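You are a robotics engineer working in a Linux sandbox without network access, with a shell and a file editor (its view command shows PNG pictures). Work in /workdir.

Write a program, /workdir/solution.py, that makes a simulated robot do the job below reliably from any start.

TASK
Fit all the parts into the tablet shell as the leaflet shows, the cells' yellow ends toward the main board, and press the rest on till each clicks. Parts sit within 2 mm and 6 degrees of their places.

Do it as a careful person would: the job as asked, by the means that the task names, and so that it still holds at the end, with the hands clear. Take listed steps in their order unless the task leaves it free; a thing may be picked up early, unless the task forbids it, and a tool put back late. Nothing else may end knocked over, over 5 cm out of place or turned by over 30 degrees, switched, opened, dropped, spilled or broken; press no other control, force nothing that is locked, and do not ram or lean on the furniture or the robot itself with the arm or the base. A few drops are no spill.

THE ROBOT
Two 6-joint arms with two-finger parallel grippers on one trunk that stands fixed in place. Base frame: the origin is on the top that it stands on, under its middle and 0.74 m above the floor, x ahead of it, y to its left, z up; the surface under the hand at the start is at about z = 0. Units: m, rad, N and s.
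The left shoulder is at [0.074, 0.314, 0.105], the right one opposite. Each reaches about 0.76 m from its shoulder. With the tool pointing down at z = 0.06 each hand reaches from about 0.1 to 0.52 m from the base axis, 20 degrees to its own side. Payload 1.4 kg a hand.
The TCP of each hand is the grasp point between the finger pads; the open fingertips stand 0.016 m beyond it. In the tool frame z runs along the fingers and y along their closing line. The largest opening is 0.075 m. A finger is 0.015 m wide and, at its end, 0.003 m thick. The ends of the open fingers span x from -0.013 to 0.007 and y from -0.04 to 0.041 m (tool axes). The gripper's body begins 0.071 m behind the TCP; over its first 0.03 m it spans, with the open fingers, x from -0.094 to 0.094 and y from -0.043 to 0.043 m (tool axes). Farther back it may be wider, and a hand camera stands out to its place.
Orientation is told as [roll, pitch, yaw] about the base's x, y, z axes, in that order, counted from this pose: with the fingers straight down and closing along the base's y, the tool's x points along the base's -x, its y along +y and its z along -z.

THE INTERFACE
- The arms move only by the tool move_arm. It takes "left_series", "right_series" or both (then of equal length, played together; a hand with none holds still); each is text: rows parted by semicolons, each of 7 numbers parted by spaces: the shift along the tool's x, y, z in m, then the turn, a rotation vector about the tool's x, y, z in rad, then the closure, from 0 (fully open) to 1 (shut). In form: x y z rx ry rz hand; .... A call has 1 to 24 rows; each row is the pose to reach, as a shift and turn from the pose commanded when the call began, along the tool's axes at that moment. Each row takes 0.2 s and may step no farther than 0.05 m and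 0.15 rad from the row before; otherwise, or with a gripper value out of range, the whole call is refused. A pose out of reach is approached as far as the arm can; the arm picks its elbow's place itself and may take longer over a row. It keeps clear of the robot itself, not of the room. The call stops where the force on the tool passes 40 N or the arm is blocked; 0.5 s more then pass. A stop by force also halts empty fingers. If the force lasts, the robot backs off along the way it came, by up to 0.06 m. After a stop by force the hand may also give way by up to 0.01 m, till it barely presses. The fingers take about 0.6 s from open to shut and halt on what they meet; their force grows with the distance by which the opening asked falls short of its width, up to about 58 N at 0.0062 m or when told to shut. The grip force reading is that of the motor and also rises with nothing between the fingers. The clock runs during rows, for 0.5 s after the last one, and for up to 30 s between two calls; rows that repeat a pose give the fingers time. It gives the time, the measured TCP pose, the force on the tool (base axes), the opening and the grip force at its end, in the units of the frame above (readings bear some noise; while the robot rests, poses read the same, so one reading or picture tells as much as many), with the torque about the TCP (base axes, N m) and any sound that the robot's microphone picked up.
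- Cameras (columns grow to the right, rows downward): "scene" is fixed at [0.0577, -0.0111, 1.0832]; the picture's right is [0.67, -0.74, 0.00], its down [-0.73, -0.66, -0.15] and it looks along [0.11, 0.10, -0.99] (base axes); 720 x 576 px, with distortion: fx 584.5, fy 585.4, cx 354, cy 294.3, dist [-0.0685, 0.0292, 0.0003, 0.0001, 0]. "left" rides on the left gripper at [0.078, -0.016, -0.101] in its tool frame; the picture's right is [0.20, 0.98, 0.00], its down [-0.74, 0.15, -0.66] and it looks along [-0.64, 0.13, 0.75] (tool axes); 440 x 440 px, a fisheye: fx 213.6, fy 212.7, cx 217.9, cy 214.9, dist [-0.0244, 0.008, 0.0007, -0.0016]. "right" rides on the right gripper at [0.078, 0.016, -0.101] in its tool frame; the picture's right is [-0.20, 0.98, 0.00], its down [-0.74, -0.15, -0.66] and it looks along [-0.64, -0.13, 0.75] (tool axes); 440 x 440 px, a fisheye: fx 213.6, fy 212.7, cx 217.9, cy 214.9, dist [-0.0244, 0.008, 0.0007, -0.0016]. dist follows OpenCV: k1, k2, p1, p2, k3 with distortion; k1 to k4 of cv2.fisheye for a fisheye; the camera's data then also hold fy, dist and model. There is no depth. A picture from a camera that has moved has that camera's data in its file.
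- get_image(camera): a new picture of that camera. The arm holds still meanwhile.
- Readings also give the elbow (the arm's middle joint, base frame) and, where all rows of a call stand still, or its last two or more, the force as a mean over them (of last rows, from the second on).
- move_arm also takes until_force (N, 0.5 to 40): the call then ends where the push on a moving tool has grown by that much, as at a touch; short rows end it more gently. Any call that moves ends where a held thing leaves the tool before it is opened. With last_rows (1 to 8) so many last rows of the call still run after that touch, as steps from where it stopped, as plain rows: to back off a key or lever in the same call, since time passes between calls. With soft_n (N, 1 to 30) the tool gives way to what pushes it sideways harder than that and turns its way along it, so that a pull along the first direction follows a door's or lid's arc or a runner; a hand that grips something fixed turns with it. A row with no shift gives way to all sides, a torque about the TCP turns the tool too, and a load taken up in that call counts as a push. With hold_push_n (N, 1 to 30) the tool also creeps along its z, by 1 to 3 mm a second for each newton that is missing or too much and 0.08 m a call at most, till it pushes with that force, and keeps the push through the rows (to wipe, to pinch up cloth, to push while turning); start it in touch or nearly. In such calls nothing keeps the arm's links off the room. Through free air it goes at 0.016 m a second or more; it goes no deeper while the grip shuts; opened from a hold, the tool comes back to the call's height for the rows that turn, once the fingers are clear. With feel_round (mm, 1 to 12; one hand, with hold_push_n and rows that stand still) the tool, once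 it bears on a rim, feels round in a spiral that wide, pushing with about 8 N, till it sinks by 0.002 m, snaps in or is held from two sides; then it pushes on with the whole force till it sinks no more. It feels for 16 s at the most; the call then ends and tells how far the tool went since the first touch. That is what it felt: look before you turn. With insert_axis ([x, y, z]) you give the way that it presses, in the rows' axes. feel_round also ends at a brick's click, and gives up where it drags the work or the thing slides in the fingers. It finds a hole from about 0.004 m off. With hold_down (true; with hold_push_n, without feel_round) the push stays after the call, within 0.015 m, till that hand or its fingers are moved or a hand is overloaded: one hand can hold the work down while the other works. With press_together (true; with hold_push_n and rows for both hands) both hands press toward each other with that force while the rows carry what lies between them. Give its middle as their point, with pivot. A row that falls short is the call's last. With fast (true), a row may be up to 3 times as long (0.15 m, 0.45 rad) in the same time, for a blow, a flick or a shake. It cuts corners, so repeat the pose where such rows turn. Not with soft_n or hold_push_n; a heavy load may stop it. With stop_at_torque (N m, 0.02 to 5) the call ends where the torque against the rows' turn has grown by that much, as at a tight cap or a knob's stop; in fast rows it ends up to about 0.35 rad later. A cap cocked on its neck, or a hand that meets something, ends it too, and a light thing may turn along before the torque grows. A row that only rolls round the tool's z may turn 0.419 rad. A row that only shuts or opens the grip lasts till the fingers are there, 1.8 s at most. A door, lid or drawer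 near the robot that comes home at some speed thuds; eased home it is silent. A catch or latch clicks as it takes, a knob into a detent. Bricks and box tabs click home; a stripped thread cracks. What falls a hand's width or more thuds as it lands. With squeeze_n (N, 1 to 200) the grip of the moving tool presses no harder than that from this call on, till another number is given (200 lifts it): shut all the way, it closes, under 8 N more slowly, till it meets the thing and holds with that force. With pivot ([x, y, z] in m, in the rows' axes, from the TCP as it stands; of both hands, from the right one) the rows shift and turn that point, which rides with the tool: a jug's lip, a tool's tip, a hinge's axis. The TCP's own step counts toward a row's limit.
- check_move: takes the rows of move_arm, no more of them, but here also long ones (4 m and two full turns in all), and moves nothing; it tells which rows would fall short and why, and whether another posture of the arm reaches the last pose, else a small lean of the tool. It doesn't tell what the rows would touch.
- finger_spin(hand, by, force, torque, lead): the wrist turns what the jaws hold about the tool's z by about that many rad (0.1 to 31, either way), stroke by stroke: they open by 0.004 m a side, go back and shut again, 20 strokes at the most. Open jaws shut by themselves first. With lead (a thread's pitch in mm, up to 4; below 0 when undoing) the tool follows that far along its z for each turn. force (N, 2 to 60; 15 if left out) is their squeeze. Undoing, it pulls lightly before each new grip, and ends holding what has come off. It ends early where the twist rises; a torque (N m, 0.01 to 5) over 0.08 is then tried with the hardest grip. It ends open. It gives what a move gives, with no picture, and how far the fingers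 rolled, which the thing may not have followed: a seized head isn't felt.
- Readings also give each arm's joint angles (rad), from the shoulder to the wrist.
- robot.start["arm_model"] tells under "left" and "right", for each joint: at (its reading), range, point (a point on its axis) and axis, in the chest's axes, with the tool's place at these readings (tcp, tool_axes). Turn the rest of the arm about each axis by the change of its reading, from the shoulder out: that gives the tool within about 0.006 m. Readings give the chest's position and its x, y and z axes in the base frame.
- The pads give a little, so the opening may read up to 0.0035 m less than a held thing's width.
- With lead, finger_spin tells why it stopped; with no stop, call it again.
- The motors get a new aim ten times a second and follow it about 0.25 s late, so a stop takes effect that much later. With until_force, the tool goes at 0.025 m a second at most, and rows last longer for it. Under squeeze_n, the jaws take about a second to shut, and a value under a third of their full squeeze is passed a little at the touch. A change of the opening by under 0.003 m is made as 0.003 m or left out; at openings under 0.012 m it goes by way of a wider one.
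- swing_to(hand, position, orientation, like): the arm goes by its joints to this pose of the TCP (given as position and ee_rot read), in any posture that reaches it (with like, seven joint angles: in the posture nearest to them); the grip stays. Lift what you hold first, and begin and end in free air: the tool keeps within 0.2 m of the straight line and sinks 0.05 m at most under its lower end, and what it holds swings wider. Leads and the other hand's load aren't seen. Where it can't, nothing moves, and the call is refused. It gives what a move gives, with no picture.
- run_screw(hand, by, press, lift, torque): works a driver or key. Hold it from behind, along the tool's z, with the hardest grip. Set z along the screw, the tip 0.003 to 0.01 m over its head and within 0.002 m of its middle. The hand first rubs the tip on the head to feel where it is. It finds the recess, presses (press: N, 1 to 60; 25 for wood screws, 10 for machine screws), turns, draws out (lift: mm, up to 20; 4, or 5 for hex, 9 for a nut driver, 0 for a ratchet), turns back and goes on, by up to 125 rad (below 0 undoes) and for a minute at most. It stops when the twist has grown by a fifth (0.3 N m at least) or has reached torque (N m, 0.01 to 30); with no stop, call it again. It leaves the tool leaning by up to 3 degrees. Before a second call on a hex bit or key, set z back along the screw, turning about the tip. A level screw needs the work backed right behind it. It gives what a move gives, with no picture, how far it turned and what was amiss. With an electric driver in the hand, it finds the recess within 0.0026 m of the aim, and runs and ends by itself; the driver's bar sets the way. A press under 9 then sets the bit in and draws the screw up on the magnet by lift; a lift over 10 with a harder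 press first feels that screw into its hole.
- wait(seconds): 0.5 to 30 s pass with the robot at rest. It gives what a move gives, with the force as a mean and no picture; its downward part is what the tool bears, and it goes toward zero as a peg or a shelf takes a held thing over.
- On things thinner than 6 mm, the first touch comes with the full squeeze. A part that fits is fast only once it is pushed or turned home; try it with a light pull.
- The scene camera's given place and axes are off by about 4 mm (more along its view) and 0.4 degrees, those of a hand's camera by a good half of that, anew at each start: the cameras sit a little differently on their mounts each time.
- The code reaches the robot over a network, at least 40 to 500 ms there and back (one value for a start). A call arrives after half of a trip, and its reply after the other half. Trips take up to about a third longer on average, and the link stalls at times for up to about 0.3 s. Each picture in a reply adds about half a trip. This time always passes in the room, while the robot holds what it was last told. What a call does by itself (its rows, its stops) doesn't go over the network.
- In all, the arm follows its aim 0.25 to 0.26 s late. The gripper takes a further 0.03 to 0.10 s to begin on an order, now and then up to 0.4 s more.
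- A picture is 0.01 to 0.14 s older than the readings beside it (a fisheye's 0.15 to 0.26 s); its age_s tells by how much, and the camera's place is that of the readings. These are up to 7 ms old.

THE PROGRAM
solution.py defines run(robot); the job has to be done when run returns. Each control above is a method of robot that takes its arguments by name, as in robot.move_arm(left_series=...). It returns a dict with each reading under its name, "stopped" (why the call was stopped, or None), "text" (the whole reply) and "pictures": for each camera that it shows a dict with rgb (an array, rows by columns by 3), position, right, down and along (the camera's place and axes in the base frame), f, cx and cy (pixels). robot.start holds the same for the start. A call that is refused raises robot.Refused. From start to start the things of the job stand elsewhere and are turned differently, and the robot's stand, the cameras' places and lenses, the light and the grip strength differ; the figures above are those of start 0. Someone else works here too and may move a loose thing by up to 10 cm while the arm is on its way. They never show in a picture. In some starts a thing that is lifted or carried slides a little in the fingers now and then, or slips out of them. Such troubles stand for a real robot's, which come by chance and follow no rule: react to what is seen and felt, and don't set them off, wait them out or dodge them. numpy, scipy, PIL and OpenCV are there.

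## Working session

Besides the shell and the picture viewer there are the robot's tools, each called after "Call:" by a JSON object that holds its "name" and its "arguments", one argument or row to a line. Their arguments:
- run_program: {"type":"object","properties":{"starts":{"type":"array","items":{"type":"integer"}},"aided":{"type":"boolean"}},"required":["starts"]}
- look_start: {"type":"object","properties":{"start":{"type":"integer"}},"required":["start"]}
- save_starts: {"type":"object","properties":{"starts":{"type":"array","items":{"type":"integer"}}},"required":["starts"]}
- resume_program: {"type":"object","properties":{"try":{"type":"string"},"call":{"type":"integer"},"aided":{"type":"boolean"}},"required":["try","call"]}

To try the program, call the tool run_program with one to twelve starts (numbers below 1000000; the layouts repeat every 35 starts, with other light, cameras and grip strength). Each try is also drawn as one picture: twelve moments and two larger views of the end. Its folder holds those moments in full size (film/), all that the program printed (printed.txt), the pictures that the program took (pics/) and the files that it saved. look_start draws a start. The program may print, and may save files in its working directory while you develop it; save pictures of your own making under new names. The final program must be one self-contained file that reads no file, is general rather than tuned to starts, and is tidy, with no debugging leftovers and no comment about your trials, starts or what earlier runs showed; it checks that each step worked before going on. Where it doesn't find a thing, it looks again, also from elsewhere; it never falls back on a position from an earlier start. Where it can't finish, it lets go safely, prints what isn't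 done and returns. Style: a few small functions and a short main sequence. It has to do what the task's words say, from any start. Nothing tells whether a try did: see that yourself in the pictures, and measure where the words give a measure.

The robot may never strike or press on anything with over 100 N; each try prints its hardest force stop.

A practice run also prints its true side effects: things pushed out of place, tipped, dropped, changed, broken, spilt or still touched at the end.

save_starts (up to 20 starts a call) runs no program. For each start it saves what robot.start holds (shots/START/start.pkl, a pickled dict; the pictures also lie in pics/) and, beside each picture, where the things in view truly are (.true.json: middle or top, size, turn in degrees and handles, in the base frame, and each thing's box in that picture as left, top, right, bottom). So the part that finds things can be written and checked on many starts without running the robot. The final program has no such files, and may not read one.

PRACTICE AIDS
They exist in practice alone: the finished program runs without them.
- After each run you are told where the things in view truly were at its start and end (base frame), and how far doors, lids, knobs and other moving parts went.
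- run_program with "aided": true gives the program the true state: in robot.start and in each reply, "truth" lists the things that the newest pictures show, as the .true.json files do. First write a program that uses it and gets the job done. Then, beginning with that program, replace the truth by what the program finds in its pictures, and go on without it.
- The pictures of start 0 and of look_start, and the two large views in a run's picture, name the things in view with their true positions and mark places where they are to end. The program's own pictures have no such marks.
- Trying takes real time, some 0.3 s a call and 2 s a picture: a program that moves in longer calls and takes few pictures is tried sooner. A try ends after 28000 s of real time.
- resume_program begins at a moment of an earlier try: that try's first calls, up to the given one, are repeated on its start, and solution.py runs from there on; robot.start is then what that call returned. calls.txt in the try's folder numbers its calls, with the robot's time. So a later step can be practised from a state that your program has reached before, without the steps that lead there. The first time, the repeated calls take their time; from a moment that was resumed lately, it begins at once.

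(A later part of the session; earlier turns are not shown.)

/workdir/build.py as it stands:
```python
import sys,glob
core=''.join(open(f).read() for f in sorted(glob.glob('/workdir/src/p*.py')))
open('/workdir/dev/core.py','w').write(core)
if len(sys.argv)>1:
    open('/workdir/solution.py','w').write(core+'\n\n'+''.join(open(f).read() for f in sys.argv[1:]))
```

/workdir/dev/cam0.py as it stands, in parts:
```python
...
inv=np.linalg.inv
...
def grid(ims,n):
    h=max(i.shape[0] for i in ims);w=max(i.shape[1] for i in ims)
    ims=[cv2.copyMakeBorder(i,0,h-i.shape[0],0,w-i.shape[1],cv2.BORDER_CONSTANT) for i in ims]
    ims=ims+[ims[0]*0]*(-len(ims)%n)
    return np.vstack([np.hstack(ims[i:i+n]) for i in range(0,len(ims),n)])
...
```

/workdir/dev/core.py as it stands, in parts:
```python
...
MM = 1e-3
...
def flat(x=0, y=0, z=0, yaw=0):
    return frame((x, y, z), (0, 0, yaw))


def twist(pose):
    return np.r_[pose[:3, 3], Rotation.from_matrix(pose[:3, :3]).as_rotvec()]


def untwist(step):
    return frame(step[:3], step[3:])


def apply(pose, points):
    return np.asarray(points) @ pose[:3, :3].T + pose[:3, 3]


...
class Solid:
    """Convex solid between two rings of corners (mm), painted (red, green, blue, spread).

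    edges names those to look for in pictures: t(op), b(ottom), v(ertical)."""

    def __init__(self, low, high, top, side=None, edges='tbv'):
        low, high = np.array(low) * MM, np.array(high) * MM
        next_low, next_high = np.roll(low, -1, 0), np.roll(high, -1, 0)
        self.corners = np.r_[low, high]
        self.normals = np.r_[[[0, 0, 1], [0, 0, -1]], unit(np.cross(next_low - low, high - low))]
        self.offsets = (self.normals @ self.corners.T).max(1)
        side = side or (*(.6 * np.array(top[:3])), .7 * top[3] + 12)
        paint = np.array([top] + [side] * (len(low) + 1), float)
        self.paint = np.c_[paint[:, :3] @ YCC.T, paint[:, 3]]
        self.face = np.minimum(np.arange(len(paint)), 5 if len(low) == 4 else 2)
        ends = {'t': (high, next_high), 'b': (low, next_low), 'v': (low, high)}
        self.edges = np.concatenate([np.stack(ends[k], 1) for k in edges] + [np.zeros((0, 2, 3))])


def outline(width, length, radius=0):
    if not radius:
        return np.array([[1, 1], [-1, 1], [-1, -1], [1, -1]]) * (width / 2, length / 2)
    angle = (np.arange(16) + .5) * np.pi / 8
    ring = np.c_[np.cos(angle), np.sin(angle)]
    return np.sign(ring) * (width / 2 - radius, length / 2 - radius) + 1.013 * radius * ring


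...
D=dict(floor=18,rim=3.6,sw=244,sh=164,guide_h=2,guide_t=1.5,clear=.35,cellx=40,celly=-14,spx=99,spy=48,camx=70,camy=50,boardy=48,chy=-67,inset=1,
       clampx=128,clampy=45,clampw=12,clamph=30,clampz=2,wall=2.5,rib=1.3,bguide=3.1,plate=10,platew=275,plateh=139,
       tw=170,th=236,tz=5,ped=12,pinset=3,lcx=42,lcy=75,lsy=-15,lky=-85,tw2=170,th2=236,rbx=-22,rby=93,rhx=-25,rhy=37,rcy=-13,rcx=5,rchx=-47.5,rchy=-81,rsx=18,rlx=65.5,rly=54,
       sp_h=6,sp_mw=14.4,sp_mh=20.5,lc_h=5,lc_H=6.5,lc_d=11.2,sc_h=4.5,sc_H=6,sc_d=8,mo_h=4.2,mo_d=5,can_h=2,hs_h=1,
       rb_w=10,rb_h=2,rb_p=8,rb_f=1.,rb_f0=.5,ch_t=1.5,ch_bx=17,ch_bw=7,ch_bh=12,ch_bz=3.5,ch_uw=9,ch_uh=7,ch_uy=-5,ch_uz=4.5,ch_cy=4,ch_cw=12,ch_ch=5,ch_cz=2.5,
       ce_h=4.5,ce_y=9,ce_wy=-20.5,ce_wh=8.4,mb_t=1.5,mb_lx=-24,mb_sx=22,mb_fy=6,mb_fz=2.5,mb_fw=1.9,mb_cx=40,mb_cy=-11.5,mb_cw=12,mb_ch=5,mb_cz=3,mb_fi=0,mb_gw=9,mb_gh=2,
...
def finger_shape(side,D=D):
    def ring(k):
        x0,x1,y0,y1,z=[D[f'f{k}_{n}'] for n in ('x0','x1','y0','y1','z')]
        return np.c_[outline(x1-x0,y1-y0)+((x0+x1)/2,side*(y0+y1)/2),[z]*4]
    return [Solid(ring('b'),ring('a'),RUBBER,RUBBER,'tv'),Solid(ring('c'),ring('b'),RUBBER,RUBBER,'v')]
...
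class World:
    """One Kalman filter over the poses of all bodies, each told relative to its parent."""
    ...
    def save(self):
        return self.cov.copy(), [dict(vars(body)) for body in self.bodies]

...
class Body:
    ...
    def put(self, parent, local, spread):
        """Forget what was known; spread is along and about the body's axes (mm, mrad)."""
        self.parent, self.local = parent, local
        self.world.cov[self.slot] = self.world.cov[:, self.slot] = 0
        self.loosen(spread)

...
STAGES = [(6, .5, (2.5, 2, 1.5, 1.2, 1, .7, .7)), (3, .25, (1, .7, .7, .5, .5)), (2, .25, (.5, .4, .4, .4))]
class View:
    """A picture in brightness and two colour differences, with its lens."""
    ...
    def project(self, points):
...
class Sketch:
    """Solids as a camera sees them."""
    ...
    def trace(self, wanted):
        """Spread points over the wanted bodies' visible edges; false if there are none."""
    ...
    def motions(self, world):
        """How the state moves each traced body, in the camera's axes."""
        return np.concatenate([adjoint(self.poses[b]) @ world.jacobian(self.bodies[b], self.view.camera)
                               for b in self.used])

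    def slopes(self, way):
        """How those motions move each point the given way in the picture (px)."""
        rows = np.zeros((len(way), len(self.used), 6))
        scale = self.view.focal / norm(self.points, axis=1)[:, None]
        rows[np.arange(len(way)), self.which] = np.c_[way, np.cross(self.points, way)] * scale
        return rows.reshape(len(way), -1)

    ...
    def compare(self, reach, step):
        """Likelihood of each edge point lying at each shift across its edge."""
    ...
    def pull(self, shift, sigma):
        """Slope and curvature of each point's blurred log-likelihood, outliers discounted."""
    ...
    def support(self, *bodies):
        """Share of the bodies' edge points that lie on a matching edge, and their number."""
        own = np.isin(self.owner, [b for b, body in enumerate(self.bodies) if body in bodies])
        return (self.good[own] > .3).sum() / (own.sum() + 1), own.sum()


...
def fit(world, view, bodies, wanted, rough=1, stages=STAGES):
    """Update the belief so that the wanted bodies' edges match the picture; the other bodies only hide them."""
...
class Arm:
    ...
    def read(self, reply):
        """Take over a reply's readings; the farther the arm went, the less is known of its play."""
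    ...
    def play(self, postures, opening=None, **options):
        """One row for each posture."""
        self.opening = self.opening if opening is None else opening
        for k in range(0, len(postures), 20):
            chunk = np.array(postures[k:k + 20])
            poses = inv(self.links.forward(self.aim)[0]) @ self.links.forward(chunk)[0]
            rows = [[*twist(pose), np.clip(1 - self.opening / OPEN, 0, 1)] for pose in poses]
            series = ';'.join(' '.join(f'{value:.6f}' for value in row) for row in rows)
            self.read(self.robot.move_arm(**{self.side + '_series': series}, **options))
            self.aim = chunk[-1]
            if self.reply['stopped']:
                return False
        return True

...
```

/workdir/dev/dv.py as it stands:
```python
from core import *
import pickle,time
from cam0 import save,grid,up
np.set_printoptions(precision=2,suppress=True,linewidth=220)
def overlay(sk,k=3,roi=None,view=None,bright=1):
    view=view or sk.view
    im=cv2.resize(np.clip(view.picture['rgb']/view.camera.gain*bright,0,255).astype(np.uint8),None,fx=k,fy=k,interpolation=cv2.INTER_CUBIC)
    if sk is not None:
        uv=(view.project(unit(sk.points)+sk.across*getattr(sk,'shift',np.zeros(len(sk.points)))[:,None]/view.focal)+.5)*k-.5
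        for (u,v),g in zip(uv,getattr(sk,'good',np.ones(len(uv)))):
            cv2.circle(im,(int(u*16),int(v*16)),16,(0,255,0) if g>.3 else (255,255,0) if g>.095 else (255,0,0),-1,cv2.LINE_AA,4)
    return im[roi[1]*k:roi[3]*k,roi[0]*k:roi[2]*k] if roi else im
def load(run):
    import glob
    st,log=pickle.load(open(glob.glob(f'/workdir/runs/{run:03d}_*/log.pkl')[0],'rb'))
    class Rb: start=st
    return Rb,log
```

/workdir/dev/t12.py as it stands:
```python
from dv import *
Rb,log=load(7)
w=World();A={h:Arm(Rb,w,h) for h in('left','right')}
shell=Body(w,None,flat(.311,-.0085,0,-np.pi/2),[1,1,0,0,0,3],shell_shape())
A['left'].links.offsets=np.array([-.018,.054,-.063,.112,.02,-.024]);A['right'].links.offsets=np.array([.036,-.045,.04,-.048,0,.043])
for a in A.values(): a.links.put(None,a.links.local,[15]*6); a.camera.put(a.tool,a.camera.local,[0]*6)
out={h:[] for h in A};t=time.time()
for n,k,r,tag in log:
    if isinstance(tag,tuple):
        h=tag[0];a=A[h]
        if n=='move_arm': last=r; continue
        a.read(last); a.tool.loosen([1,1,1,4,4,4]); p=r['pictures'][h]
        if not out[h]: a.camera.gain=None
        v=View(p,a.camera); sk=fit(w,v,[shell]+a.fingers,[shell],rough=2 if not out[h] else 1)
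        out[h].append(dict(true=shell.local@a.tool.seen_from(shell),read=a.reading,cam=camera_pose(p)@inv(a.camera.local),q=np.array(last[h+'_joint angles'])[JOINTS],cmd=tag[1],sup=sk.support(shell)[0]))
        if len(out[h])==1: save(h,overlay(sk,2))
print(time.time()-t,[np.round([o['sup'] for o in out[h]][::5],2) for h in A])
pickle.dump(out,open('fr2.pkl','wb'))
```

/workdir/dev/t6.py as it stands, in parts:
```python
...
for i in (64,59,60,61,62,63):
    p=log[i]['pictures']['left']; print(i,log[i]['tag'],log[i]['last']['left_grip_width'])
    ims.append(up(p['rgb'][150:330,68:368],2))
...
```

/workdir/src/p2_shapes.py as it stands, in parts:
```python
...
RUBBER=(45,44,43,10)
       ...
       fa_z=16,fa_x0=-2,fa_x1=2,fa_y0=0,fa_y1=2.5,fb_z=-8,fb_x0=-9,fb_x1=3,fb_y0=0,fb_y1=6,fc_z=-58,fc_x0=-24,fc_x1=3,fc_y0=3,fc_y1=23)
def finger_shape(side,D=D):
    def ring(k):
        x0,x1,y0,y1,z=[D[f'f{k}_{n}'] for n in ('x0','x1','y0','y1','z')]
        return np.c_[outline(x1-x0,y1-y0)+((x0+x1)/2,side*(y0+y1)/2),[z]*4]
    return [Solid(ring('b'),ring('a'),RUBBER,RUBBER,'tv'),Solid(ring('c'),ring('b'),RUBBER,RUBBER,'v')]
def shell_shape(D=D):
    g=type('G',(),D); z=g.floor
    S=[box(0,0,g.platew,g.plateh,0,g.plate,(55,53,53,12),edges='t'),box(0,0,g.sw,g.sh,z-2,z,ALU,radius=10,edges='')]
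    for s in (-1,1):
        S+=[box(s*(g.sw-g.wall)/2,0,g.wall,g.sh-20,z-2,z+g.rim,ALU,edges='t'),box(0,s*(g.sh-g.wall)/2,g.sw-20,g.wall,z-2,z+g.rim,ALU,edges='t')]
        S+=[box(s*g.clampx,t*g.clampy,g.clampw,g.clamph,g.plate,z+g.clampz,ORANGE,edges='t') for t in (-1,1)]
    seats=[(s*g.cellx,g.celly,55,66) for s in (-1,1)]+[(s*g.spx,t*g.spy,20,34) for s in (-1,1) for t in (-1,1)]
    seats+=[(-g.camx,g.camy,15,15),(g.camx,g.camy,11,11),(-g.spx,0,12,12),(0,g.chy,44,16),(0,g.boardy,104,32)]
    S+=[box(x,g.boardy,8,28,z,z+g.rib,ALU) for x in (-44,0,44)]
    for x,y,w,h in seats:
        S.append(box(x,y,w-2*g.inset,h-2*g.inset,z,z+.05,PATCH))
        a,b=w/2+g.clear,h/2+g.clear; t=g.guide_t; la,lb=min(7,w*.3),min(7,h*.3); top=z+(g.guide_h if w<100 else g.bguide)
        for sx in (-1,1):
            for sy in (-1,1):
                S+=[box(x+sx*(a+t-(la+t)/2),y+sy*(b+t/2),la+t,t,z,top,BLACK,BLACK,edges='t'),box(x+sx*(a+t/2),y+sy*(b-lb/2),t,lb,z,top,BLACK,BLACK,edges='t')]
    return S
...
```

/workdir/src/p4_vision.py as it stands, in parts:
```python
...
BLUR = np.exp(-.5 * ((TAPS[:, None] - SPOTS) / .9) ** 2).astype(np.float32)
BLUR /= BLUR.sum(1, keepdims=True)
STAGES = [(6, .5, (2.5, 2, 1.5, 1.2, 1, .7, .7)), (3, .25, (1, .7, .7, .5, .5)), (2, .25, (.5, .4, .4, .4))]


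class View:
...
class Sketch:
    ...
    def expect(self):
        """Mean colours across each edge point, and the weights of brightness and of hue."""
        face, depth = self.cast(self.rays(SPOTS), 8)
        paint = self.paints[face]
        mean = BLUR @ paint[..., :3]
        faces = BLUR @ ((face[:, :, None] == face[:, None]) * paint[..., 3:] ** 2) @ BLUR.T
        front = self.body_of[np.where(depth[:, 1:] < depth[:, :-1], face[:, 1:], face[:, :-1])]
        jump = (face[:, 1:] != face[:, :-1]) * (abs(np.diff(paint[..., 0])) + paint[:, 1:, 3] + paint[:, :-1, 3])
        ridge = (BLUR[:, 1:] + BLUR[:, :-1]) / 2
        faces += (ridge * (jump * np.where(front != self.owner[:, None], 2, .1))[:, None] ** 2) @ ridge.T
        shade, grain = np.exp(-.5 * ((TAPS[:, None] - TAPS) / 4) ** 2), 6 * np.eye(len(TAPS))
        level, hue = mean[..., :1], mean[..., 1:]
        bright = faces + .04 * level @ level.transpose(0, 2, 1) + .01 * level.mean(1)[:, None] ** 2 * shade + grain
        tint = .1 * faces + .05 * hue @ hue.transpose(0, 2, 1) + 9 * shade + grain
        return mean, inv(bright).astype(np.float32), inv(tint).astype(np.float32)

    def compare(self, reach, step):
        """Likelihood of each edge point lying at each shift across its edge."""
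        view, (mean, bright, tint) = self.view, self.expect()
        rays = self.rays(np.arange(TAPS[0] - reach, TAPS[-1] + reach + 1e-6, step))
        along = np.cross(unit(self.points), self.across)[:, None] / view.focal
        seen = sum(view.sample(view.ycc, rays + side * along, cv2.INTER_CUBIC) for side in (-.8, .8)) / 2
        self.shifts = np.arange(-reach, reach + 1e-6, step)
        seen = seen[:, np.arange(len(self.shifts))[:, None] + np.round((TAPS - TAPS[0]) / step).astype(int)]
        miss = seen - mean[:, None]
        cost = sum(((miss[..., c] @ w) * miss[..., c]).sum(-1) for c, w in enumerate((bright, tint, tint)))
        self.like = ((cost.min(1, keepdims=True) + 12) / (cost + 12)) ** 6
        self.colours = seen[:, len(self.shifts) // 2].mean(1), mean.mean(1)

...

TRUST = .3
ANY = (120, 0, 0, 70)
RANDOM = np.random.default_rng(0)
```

View /workdir/v/a.png

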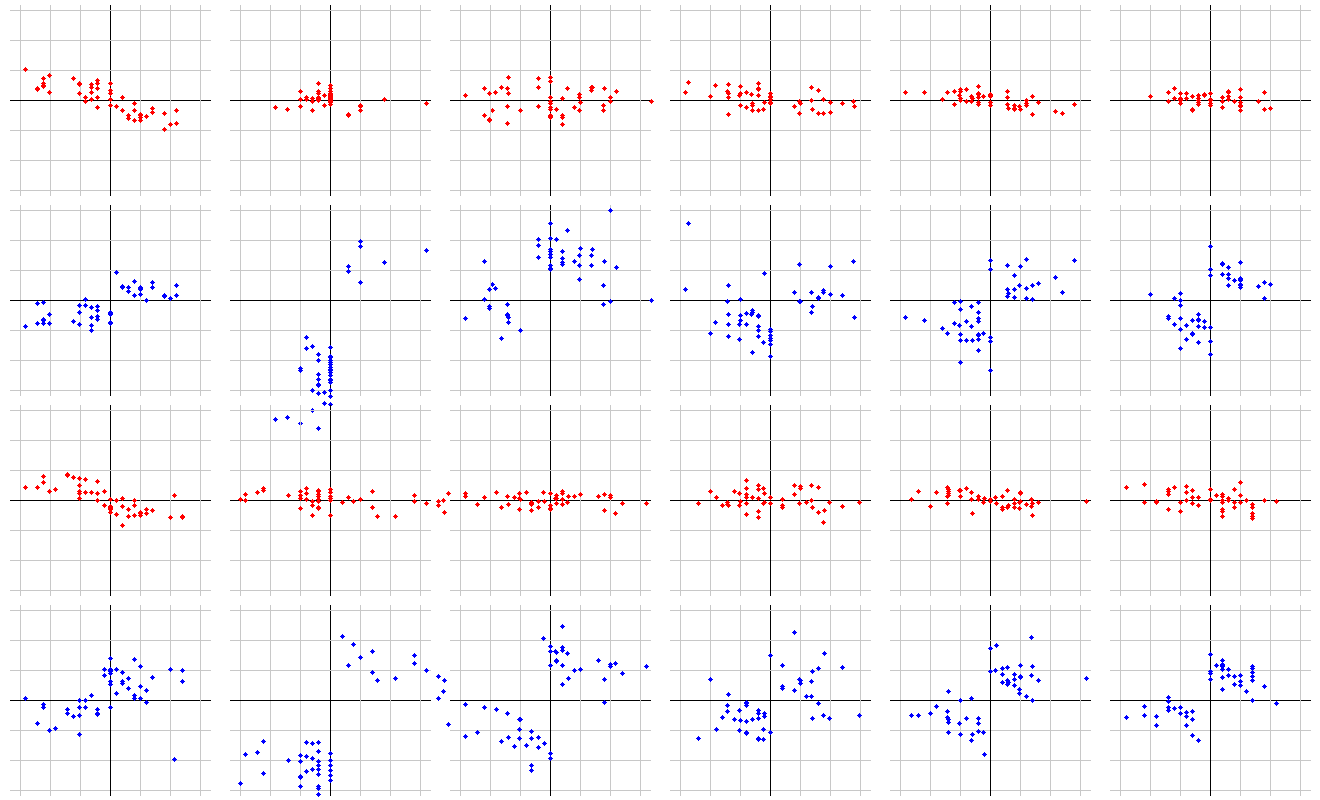

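```bash
cd /workdir/dev; cat > cal.py <<'E'
from dv import *
import core
def calibrate(D,free,make,groups,rounds=4,stages=STAGES[1:],reach=2.5,sigma=.5,damp=2):
    """groups: list of (world,[(setup,view,bodies,wanted)]) sharing one belief; make(D)->{kind:solids}; bodies have .kind"""
    edges=lambda M:{k:np.concatenate([s.edges for s in v]) for k,v in M.items()}
    for it in range(rounds):
        base=make(D); H=np.zeros((len(free),)*2); G=np.zeros(len(free)); sup=[]; E0=edges(base); dE=[]
        for p in free:
            E1=edges(make({**D,p:D[p]+.001})); dE.append({k:(E1[k]-E0[k])/.001 for k in E0})
        for w,cases in groups:
            cov=w.cov.copy()
            for b in w.bodies:
                if getattr(b,'kind',None) in base: b.solids=base[b.kind]
            for v,bodies,wanted in cases: fit(w,v,bodies,wanted,0,stages)
            w.cov=cov; n=len(cov); Hx=np.zeros((n,n)); B=np.zeros((len(free),n)); gx=np.zeros(n)
            for v,bodies,wanted in cases:
                sk=Sketch(v,bodies)
                if not sk.trace(wanted): continue
                sk.compare(reach,.25); g,ww=sk.pull(np.zeros(len(sk.points)),sigma); sup.append((sk.good>.3).mean())
                Jp=np.zeros((len(g),len(free)))
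                for bi in sk.used:
                    kind=getattr(bodies[bi],'kind',None)
                    if kind not in base: continue
                    E=E0[kind]; idx=np.flatnonzero(sk.owner==bi); X=apply(inv(sk.poses[bi]),sk.points[idx]); t=E[:,1]-E[:,0]
                    u=np.clip(((X[:,None]-E[:,0])*t).sum(-1)/(t*t).sum(1),0,1); e=norm(X[:,None]-E[:,0]-u[...,None]*t,axis=-1).argmin(1); u=u[np.arange(len(e)),e][:,None]
                    for j in range(len(free)):
                        d=dE[j][kind][e]; d=(d[:,0]*(1-u)+d[:,1]*u)@sk.poses[bi][:3,:3].T
                        Jp[idx,j]=(d*sk.across[idx]).sum(1)*v.focal/norm(sk.points[idx],axis=1)
                J=sk.slopes(sk.across)@sk.motions(w)
                Hx+=(J.T*ww)@J; B+=(Jp.T*ww)@J; gx+=J.T@g; H+=(Jp.T*ww)@Jp; G+=Jp.T@g
                v.sk=sk
            x=np.concatenate([twist(inv(b.prior)@b.local) if hasattr(b,'prior') else np.zeros(6) for b in w.bodies])
            C=cov@inv(np.eye(n)+Hx@cov); H-=B@C@B.T; G-=B@(C@gx-np.linalg.solve(np.eye(n)+cov@Hx,x))
        d=np.clip(np.linalg.solve(H+np.eye(len(free))*damp,G),-1.5,1.5)
        for p,x in zip(free,d): D[p]=round(D[p]+x,3)
        print('support',np.round(np.mean(sup),3),'step',np.abs(d).max().round(3),flush=True)
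    sd=np.sqrt(np.diag(inv(H+np.eye(len(free))*.01)))
    print(' '.join(f'{p}={D[p]:.2f}~{s:.2f}' for p,s in zip(free,sd)))
E
cat > t14.py <<'E'
from cal import *
groups=[]
def group(start,h,items):
    class Rb: pass
    Rb.start=start; w=World(); a=Arm(Rb,w,h); a.camera.prior=a.camera.local; cases=[]
    a.camera.put(a.tool,a.camera.local,[1.5,1.5,1.5,3,3,3])
    for width,p in items:
        F=[Body(w,a.tool,flat(y=s*width/2),[0,.1,0,0,0,0],finger_shape(s)) for s in (-1,1)]
        for f,s in zip(F,(-1,1)): f.kind=s; f.prior=f.local
        cases.append((View(p,a.camera),F,F))
    groups.append((w,cases))
Rb,log=load(7); it={'left':[],'right':[]}
for n,k,r,tag in log:
    if n=='move_arm': last=r
    elif tag=='fing': it[k['camera']].append((last[k['camera']+'_grip_width'],r['pictures'][k['camera']]))
for h in it: group(Rb.start,h,it[h][:5])
for s in range(0,35,2):
    st=pickle.load(open(f'../shots/{s}/start.pkl','rb'))
    for h in it: group(st,h,[(st[h+'_grip_width'],st['pictures'][h])])
free=[k for k in D if k[0]=='f' and k[2]=='_' and k not in('fc_z',)]
make=lambda D:{s:finger_shape(s,D) for s in(-1,1)}
calibrate(D,free,make,groups,5,STAGES[:1],6,1.5,.2)
calibrate(D,free,make,groups,5,STAGES[1:],3,.6,.2)
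save('a',grid([overlay(groups[g][1][i][0].sk,4,(80,160,360,300),bright=1.6) for g,i in((0,0),(1,3))],1))
E
python3 t14.py
```

```text
support 0.422 step 1.5
support 0.304 step 1.5
support 0.121 step 1.5
support 0.193 step 1.5
support 0.087 step 1.5
fa_z=10.05~9.87 fa_x0=-0.60~9.46 fa_x1=0.34~10.00 fa_y0=3.22~2.13 fa_y1=2.50~3.11 fb_z=-10.82~6.86 fb_x0=-9.74~2.94 fb_x1=-4.50~0.78 fb_y0=5.14~0.33 fb_y1=8.96~1.74 fc_x0=-31.50~1.80 fc_x1=-0.99~0.85 fc_y0=3.72~0.35 fc_y1=18.56~0.66
support 0.058 step 1.493
support 0.061 step 1.5
support 0.063 step 1.464
support 0.0 step 1.5
support 0.0 step 1.5
fa_z=8.25~10.00 fa_x0=-0.82~9.98 fa_x1=-1.21~10.00 fa_y0=2.98~9.98 fa_y1=2.32~10.00 fb_z=-15.40~9.75 fb_x0=-4.78~3.13 fb_x1=-9.62~9.99 fb_y0=4.49~1.81 fb_y1=7.50~10.00 fc_x0=-31.09~10.00 fc_x1=-2.80~10.00 fc_y0=5.19~10.00 fc_y1=16.96~10.00
```

View /workdir/v/a.png

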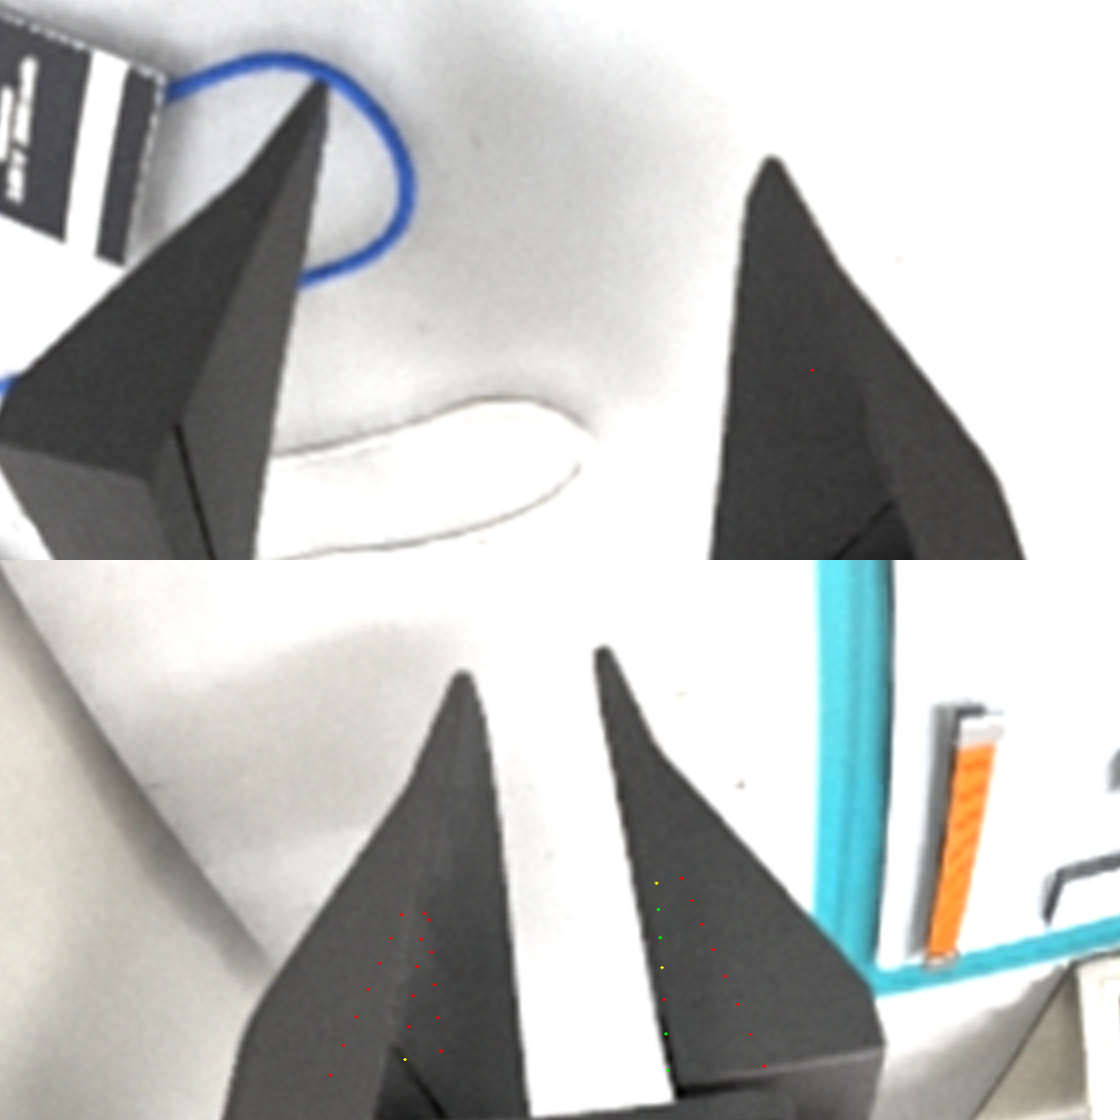

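```bash
cd /workdir/dev; cat > t15.py <<'E'
from dv import *
from scipy.optimize import least_squares
from scipy.spatial import ConvexHull
from scipy.ndimage import distance_transform_edt as edt
Rb,log=load(7); items=[]
for n,k,r,tag in log:
    if n=='move_arm': last=r
    elif tag=='fing': items.append((k['camera'],last[k['camera']+'_grip_width'],r['pictures'][k['camera']]))
w=World();A={h:Arm(Rb,w,h) for h in('left','right')}
A['left'].camera.local[:3,3]=[.0785,-.016,-.1006];A['right'].camera.local[:3,3]=[.0785,.016,-.1006]
obs=[]
for h,wd,p in items:
    if wd<.005: continue
    v=View(p,A[h].camera); g=cv2.resize(v.ycc[...,0],None,fx=4,fy=4,interpolation=cv2.INTER_CUBIC)
    hi=cv2.dilate(g,np.ones((17,17))); lo=cv2.erode(g,np.ones((17,17)))
    m=((g<(hi+lo)/2)|(hi<80)).astype(np.uint8); m[g>130]=0; m[250*4:]=0
    n,lab=cv2.connectedComponents(m)
    for s in(-1,1):
        u=(v.project(apply(inv(A[h].camera.local),[-.003,s*(wd/2+.004),-.015]))*4).astype(int)
        c=max(cv2.findContours((lab==lab[u[1],u[0]]).astype(np.uint8),cv2.RETR_EXTERNAL,cv2.CHAIN_APPROX_NONE)[0],key=len)[::5,0]
        c=c[(c[:,1]<246*4)&(hi[c[:,1],c[:,0]]>150)&(lo[c[:,1],c[:,0]]<62)]
        obs.append((h,wd,s,v,(c+.5)/4-.5))
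Z=[16,9,-6,-45]
x0=np.array([[-2,2,0,2.5,16],[-5,2,0,3.5,9],[-10,2,0,6,-6],[-22,2,2,19,-45]],float)
def hulls(P,cams,h,wd,s,v):
    R=[np.array([[x,s*(y+wd*500),r[4]] for x in r[:2] for y in r[2:4]])*MM for r in P]
    T=inv(A[h].camera.local@untwist(cams[int(h=='right')]*MM))
    out=[]
    for a,b in zip(R,R[1:]):
        X=np.concatenate([a+(b-a)*t for t in(0,.5,1)]); out.append(ConvexHull(v.project(apply(T,X)).astype(float)))
    return out
def res(x):
    P=x[:20].reshape(4,5); cams=x[20:].reshape(2,6); r=[]
    for h,wd,s,v,c in obs:
        r.append(np.min([(c@H.equations[:,:2].T+H.equations[:,2]).max(1) for H in hulls(P,cams,h,wd,s,v)],0)-.0)
    return np.concatenate(r+[(x[:20]-x0.ravel())*.1,(cams/[1.5,1.5,1.5,3,3,3]).ravel()*.7,[(P[0,4]-16)*10,(P[3,4]+45)*10,P[0,2]*10]])
def jac(x):
    r=res(x); return np.array([(res(x+.03*e)-r)/.03 for e in np.eye(len(x))]).T
sol=least_squares(res,np.r_[x0.ravel(),np.zeros(12)],jac,loss='soft_l1',f_scale=.3,max_nfev=25)
P=sol.x[:20].reshape(4,5);cams=sol.x[20:].reshape(2,6);print(P,cams,np.median(abs(sol.fun)))
ims=[]
for i in (0,14):
    v=obs[i][3]; im=overlay(None,4,view=v)
    for o in obs[i:i+2]:
        for H in hulls(P,cams,*o[:4]): cv2.polylines(im,[((H.points[H.vertices]+.5)*64-8).astype(np.int32)],True,(255,0,0),1,cv2.LINE_AA,4)
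    ims.append(im[170*4:275*4,80*4:360*4])
save('a',grid(ims,1))
E
python3 t15.py
```

```text
[[ -2.02  -3.48   0.66  20.12  16.6 ]
 [  4.32  92.22  45.31  -3.35  52.41]
 [-59.87 -60.74  -9.75  -8.41 -46.22]
 [ 18.    45.67  41.49  80.75 -45.06]] [[  2.87  39.66  11.42  -9.98  -2.45  26.9 ]
 [ -2.07  36.96   7.66 -10.15   7.78 -25.46]] 4.237434418657415
```

View /workdir/v/a.png

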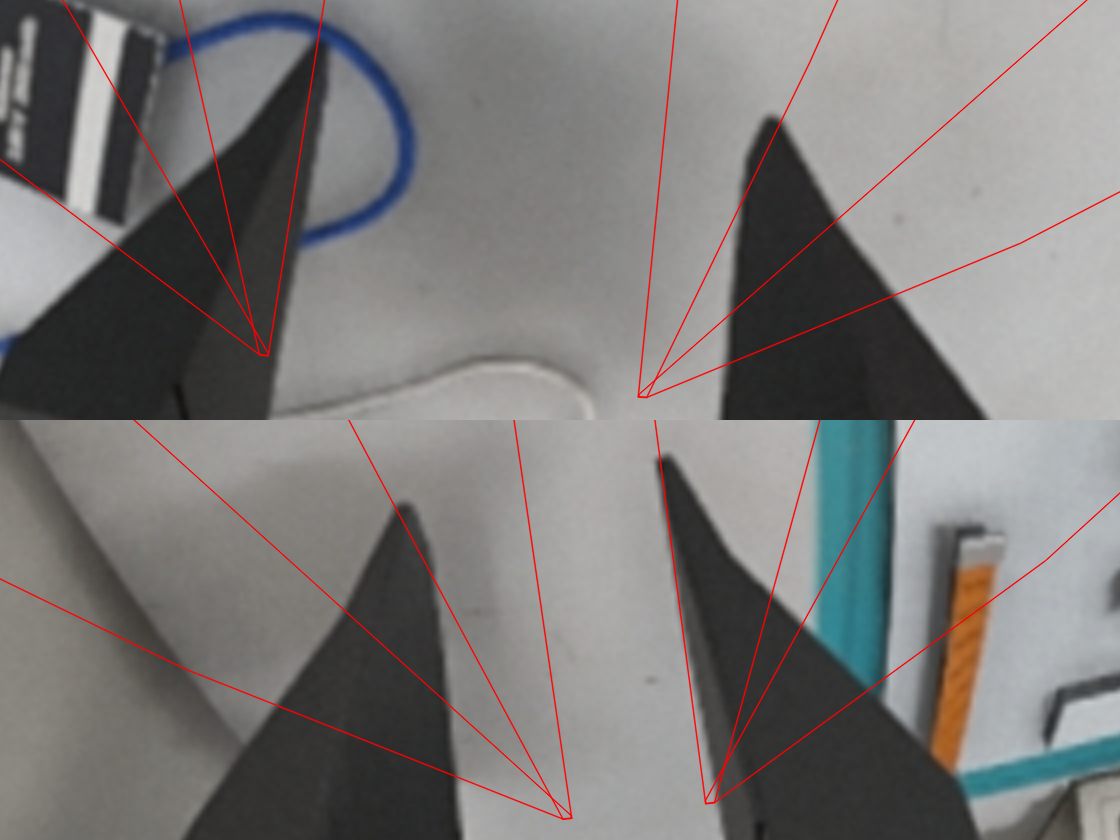

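```bash
cd /workdir/dev; python3 - <<'E'
s=open('t15.py').read()
a=s.index('sol=');b=s.index('ims=[]')
s2=s[:a]+'P=x0;cams=np.zeros((2,6));print([len(o[4]) for o in obs])\n'+s[b:]
s2=s2.replace("    ims.append(","        for u in o[4]: cv2.circle(im,tuple(((u+.5)*4).astype(int).tolist()),1,(0,255,0))\n    ims.append(")
exec(s2)
E
```

```text
[128, 77, 65, 80, 17, 84, 42, 88, 75, 91, 3, 310, 0, 319, 0, 289, 58, 106, 98, 104]
```

View /workdir/v/a.png

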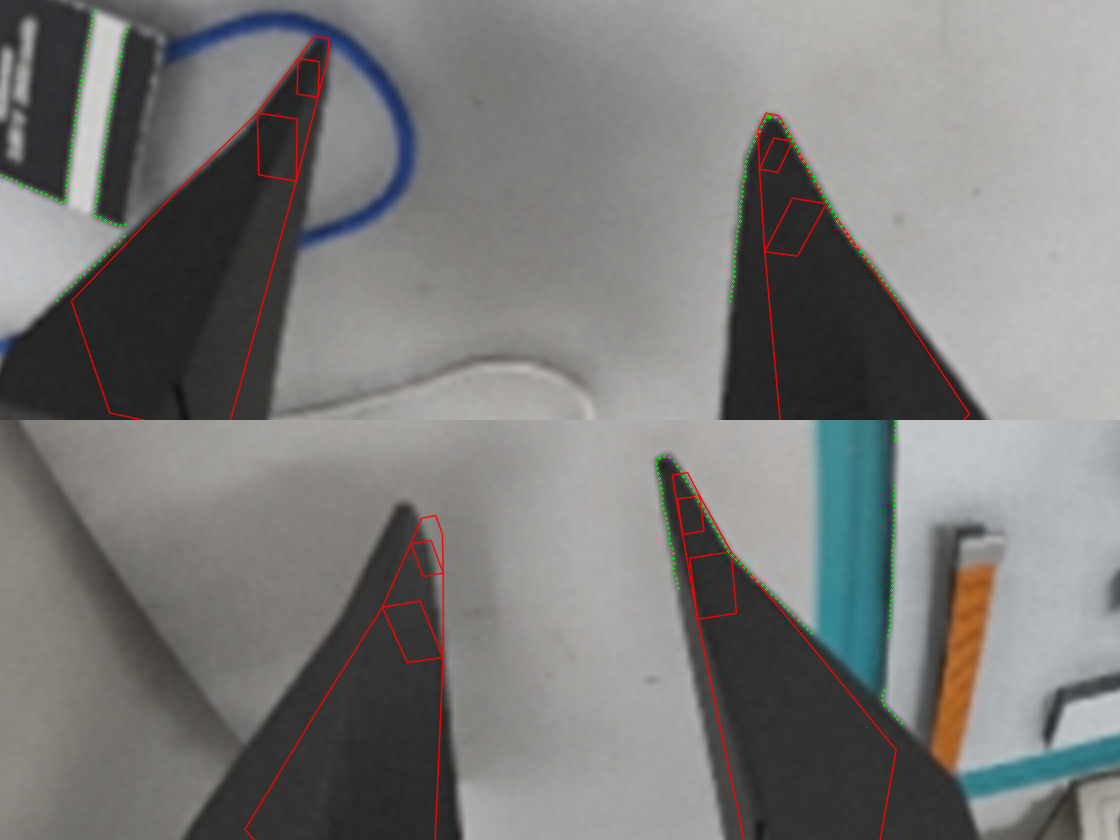

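```bash
cd /workdir/dev; python3 - <<'E'
s=open('t15.py').read()
s=s.replace("(hi[c[:,1],c[:,0]]>150)&(lo[c[:,1],c[:,0]]<62)","(hi[c[:,1],c[:,0]]>115)&(lo[c[:,1],c[:,0]]<72)")
s=s.replace("[[-2,2,0,2.5,16],[-5,2,0,3.5,9],[-10,2,0,6,-6],[-22,2,2,19,-45]]","[[-2,2,0,2.5,16],[-8,2,0,3.5,9],[-16,2,0,6,-6],[-40,2,2,21,-45]]")
s=s.replace("def res(x):","""C0=np.array([[0,0,0,0,0,0],[-3,0,0,0,0,0.]])
for k,(h,wd,s_,v,c) in enumerate(obs):
    d=np.min([(c@H.equations[:,:2].T+H.equations[:,2]).max(1) for H in hulls(x0,C0*0,h,wd,s_,v)],0)
    obs[k]=(h,wd,s_,v,c[(d<7)&(d>-7)])
def res(x):""")
s=s.replace("loss='soft_l1',f_scale=.3,max_nfev=25)","loss='soft_l1',f_scale=.3,max_nfev=25)\nsol=least_squares(res,sol.x,jac,loss='cauchy',f_scale=.3,max_nfev=25)")
s=s.replace("    ims.append(","        for u in o[4]: cv2.circle(im,tuple(((u+.5)*4).astype(int).tolist()),1,(0,255,0))\n    ims.append(")
open('t15.py','w').write(s)
E
python3 t15.py
```

```text
[[ -5.88   4.74   0.33   2.75  16.  ]
 [-17.33   4.84   0.19   5.06   2.9 ]
 [-30.71   5.13   1.08   7.51 -11.44]
 [-39.71   5.26   3.34  23.09 -48.8 ]] [[ 0.2  -2.42 -2.86 -0.55  2.12  2.03]
 [ 2.22  0.16  1.34  0.18  3.14  6.75]] 0.10611895592627718
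```

View /workdir/v/a.png

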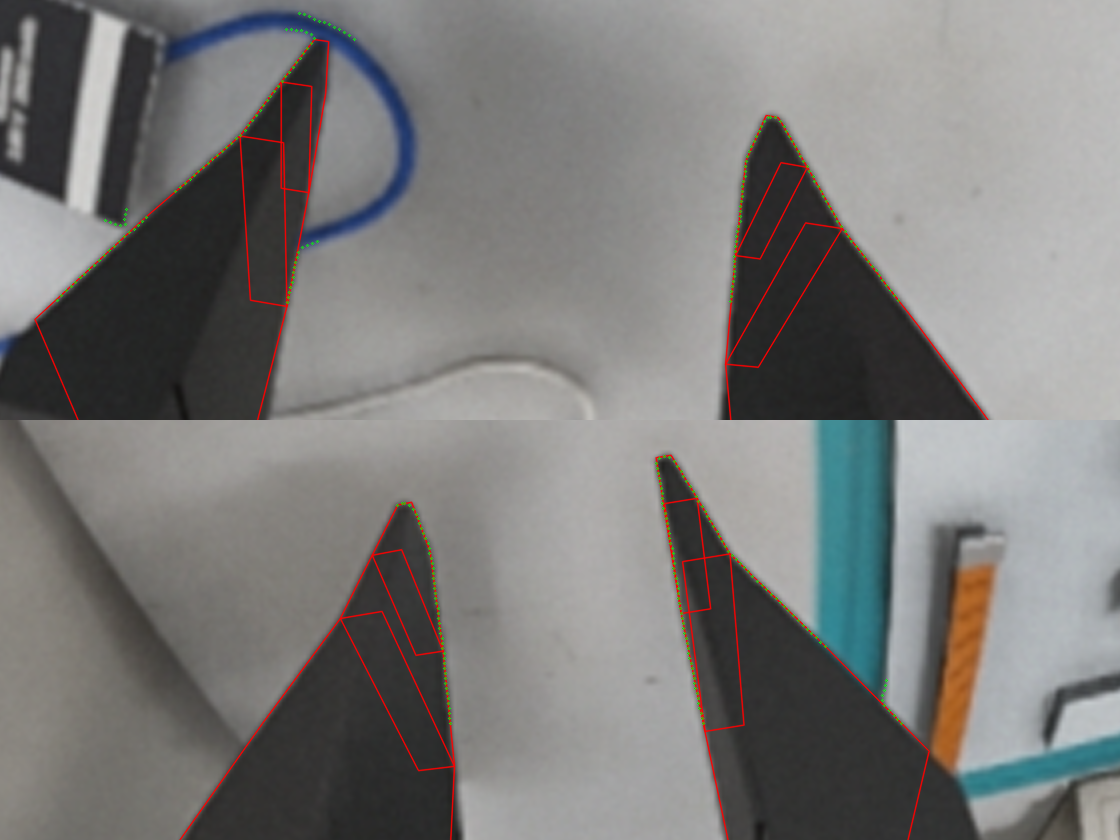

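```bash
cd /workdir; python3 - <<'E'
s=open('src/p2_shapes.py').read()
a=s.index("def finger_shape");b=s.index("def shell_shape")
s=s[:a]+'''FINGER=np.array([(-5.9,4.75,.3,2.75,16),(-17.3,4.85,.2,5.05,2.9),(-30.7,5.1,1.1,7.5,-11.4),(-43,5.3,4.2,28.5,-62)])
def finger_shape(side):
    rings=[np.c_[outline(x1-x0,y1-y0)+((x0+x1)/2,side*(y0+y1)/2),[z]*4] for x0,x1,y0,y1,z in FINGER]
    shape=[Solid(low,high,RUBBER,RUBBER,edges) for high,low,edges in zip(rings,rings[1:],('tv','v','v'))]
    for solid in shape: solid.face[:]=0
    shape[-1].edges[:,0]=shape[-1].edges.mean(1)
    return shape
'''+s[b:]
a=s.index(",\n       fa_z");b=s.index("FINGER=")
s=s[:a]+")\n"+s[b:]
open('src/p2_shapes.py','w').write(s)
E
python3 build.py; cd dev; cat > t16.py <<'E'
from dv import *
out={'left':[],'right':[]};ims=[]
for s in range(35):
    class Rb: start=pickle.load(open(f'../shots/{s}/start.pkl','rb'))
    for h in out:
        w=World();a=Arm(Rb,w,h); a.camera.local[:3,3]=[.0785,-.016 if h=='left' else .016,-.1006]; c0=a.camera.local
        v=View(Rb.start['pictures'][h],a.camera); sk=fit(w,v,a.fingers,a.fingers,1,STAGES[:1]+STAGES)
        out[h].append(np.r_[twist(a.camera.local@inv(c0))*0+np.r_[apply(c0@inv(a.camera.local),[0,0,.016])-[0,0,.016],twist(c0@inv(a.camera.local))[3:]]*1e3,sk.support(*a.fingers)[0]])
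        if s==3: ims.append(overlay(sk,4,(80,160,360,280)))
for h in out:
    o=np.array(out[h]); print(h,np.median(o,0),o.std(0),np.sort(o[:,6])[:8])
save('a',grid(ims,1))
E
python3 t16.py
```

```text
left [ -2.22   0.45 -13.03  -1.37  -6.17   0.91   0.25] [2.07 2.13 4.4  2.33 2.16 1.26 0.1 ] [0.11 0.14 0.16 0.17 0.18 0.18 0.19 0.21]
right [ -0.76   1.   -18.77   1.21  -7.21  -0.52   0.24] [2.4  1.85 5.82 2.26 1.98 0.89 0.11] [0.15 0.16 0.16 0.18 0.18 0.18 0.19 0.2 ]
```

View /workdir/v/a.png

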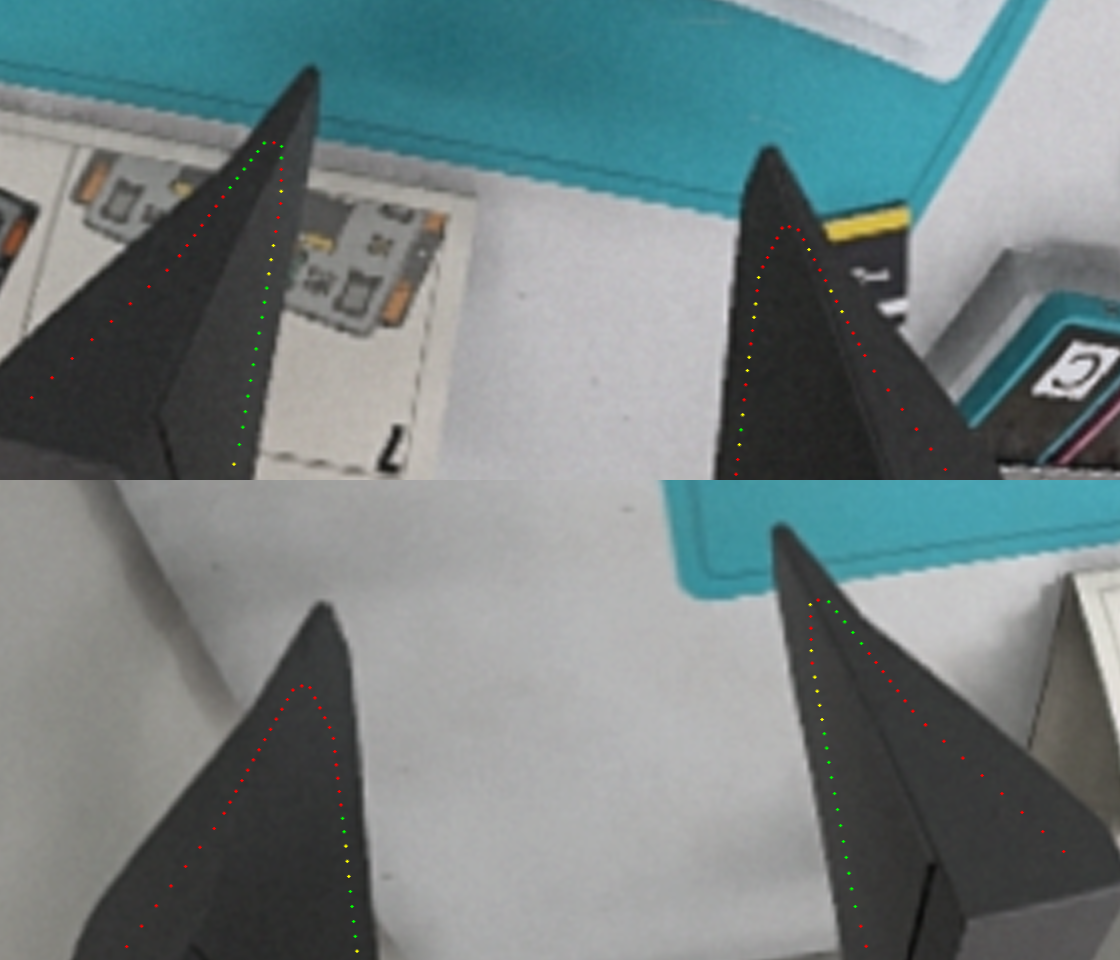

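```bash
cd /workdir; python3 - <<'E'
s=open('src/p4_vision.py').read()
s=s.replace("""BLUR /= BLUR.sum(1, keepdims=True)
""","""BLUR /= BLUR.sum(1, keepdims=True)
RIDGE = (BLUR[:, 1:] + BLUR[:, :-1]) / 2
BEND = np.diff(BLUR)
""")
s=s.replace("""        ridge = (BLUR[:, 1:] + BLUR[:, :-1]) / 2
        faces += (ridge * (jump * np.where(front != self.owner[:, None], 2, .1))[:, None] ** 2) @ ridge.T
""","""        faces += (RIDGE * (jump * np.where(front != self.owner[:, None], 2, .1))[:, None] ** 2) @ RIDGE.T
        faces += (BEND * (SOFT * jump[:, None]) ** 2) @ BEND.T
""")
s=s.replace("""        self.like = ((cost.min(1, keepdims=True) + 12) / (cost + 12)) ** 6
""","""        contrast = np.minimum(seen.var(2).sum(-1), CAP)
        self.like = ((contrast + 20) / (cost + 12)) ** 6
        self.like /= self.like.max(1, keepdims=True)
""")
s=s.replace("TRUST = .3","TRUST = .3\nSOFT, CAP = 2., 30")
open('src/p4_vision.py','w').write(s)
E
python3 build.py; cd dev; python3 t16.py; python3 t12.py; python3 t13.py
```

```text
left [ 0.18  0.11  0.08  1.52  0.16 -0.99  0.72] [2.64 1.55 3.79 2.61 1.91 2.14 0.19] [0.24 0.24 0.31 0.41 0.41 0.42 0.43 0.53]
right [ 1.12 -0.2  -0.06 -0.11  1.53  0.83  0.85] [2.58 1.41 2.75 2.19 2.92 1.71 0.13] [0.41 0.51 0.55 0.6  0.6  0.62 0.62 0.64]
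13.628344297409058 [array([0.94, 0.95, 0.92, 0.93, 0.93, 0.94, 0.94, 0.93, 0.94, 0.93]), array([0.94, 0.93, 0.95, 0.94, 0.95, 0.94, 0.94, 0.93, 0.94, 0.94])]
left read - true [0.67 1.   0.43 1.46 1.67 2.58]
left cam - true [0.68 1.04 0.44 1.48 1.55 2.53]
left joints - true [0.71 1.03 0.45 1.78 1.64 2.67]
read-joints [0.27 0.24 0.3  0.98 1.19 0.92] cam-joints [0.32 0.3  0.33 1.07 1.05 0.81]
joint true-read sd [2.56 1.12 2.19 1.4  1.07 1.01]
right read - true [0.44 0.58 0.26 1.18 0.82 2.35]
right cam - true [0.49 0.55 0.22 1.08 0.94 2.5 ]
right joints - true [0.53 0.59 0.29 1.09 1.2  2.67]
read-joints [0.24 0.22 0.23 0.83 1.13 0.98] cam-joints [0.27 0.27 0.29 0.9  1.06 1.21]
joint true-read sd [2.32 1.26 1.03 1.47 1.06 1.52]
```

```bash
cd /workdir/dev; python3 - <<'E'
s=open('t16.py').read()
s=s.replace("if s==3: ims.append(overlay(sk,4,(80,160,360,280)))","ims.append((out[h][-1][6],overlay(sk,2,(90,160,350,270))))").replace("save('a',grid(ims,1))","save('a',grid([i for _,i in sorted(ims,key=lambda x:x[0])[:8]],2))")
exec(s)
E
```

```text
left [ 0.18  0.11  0.08  1.52  0.16 -0.99  0.72] [2.64 1.55 3.79 2.61 1.91 2.14 0.19] [0.24 0.24 0.31 0.41 0.41 0.42 0.43 0.53]
right [ 1.12 -0.2  -0.06 -0.11  1.53  0.83  0.85] [2.58 1.41 2.75 2.19 2.92 1.71 0.13] [0.41 0.51 0.55 0.6  0.6  0.62 0.62 0.64]
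```

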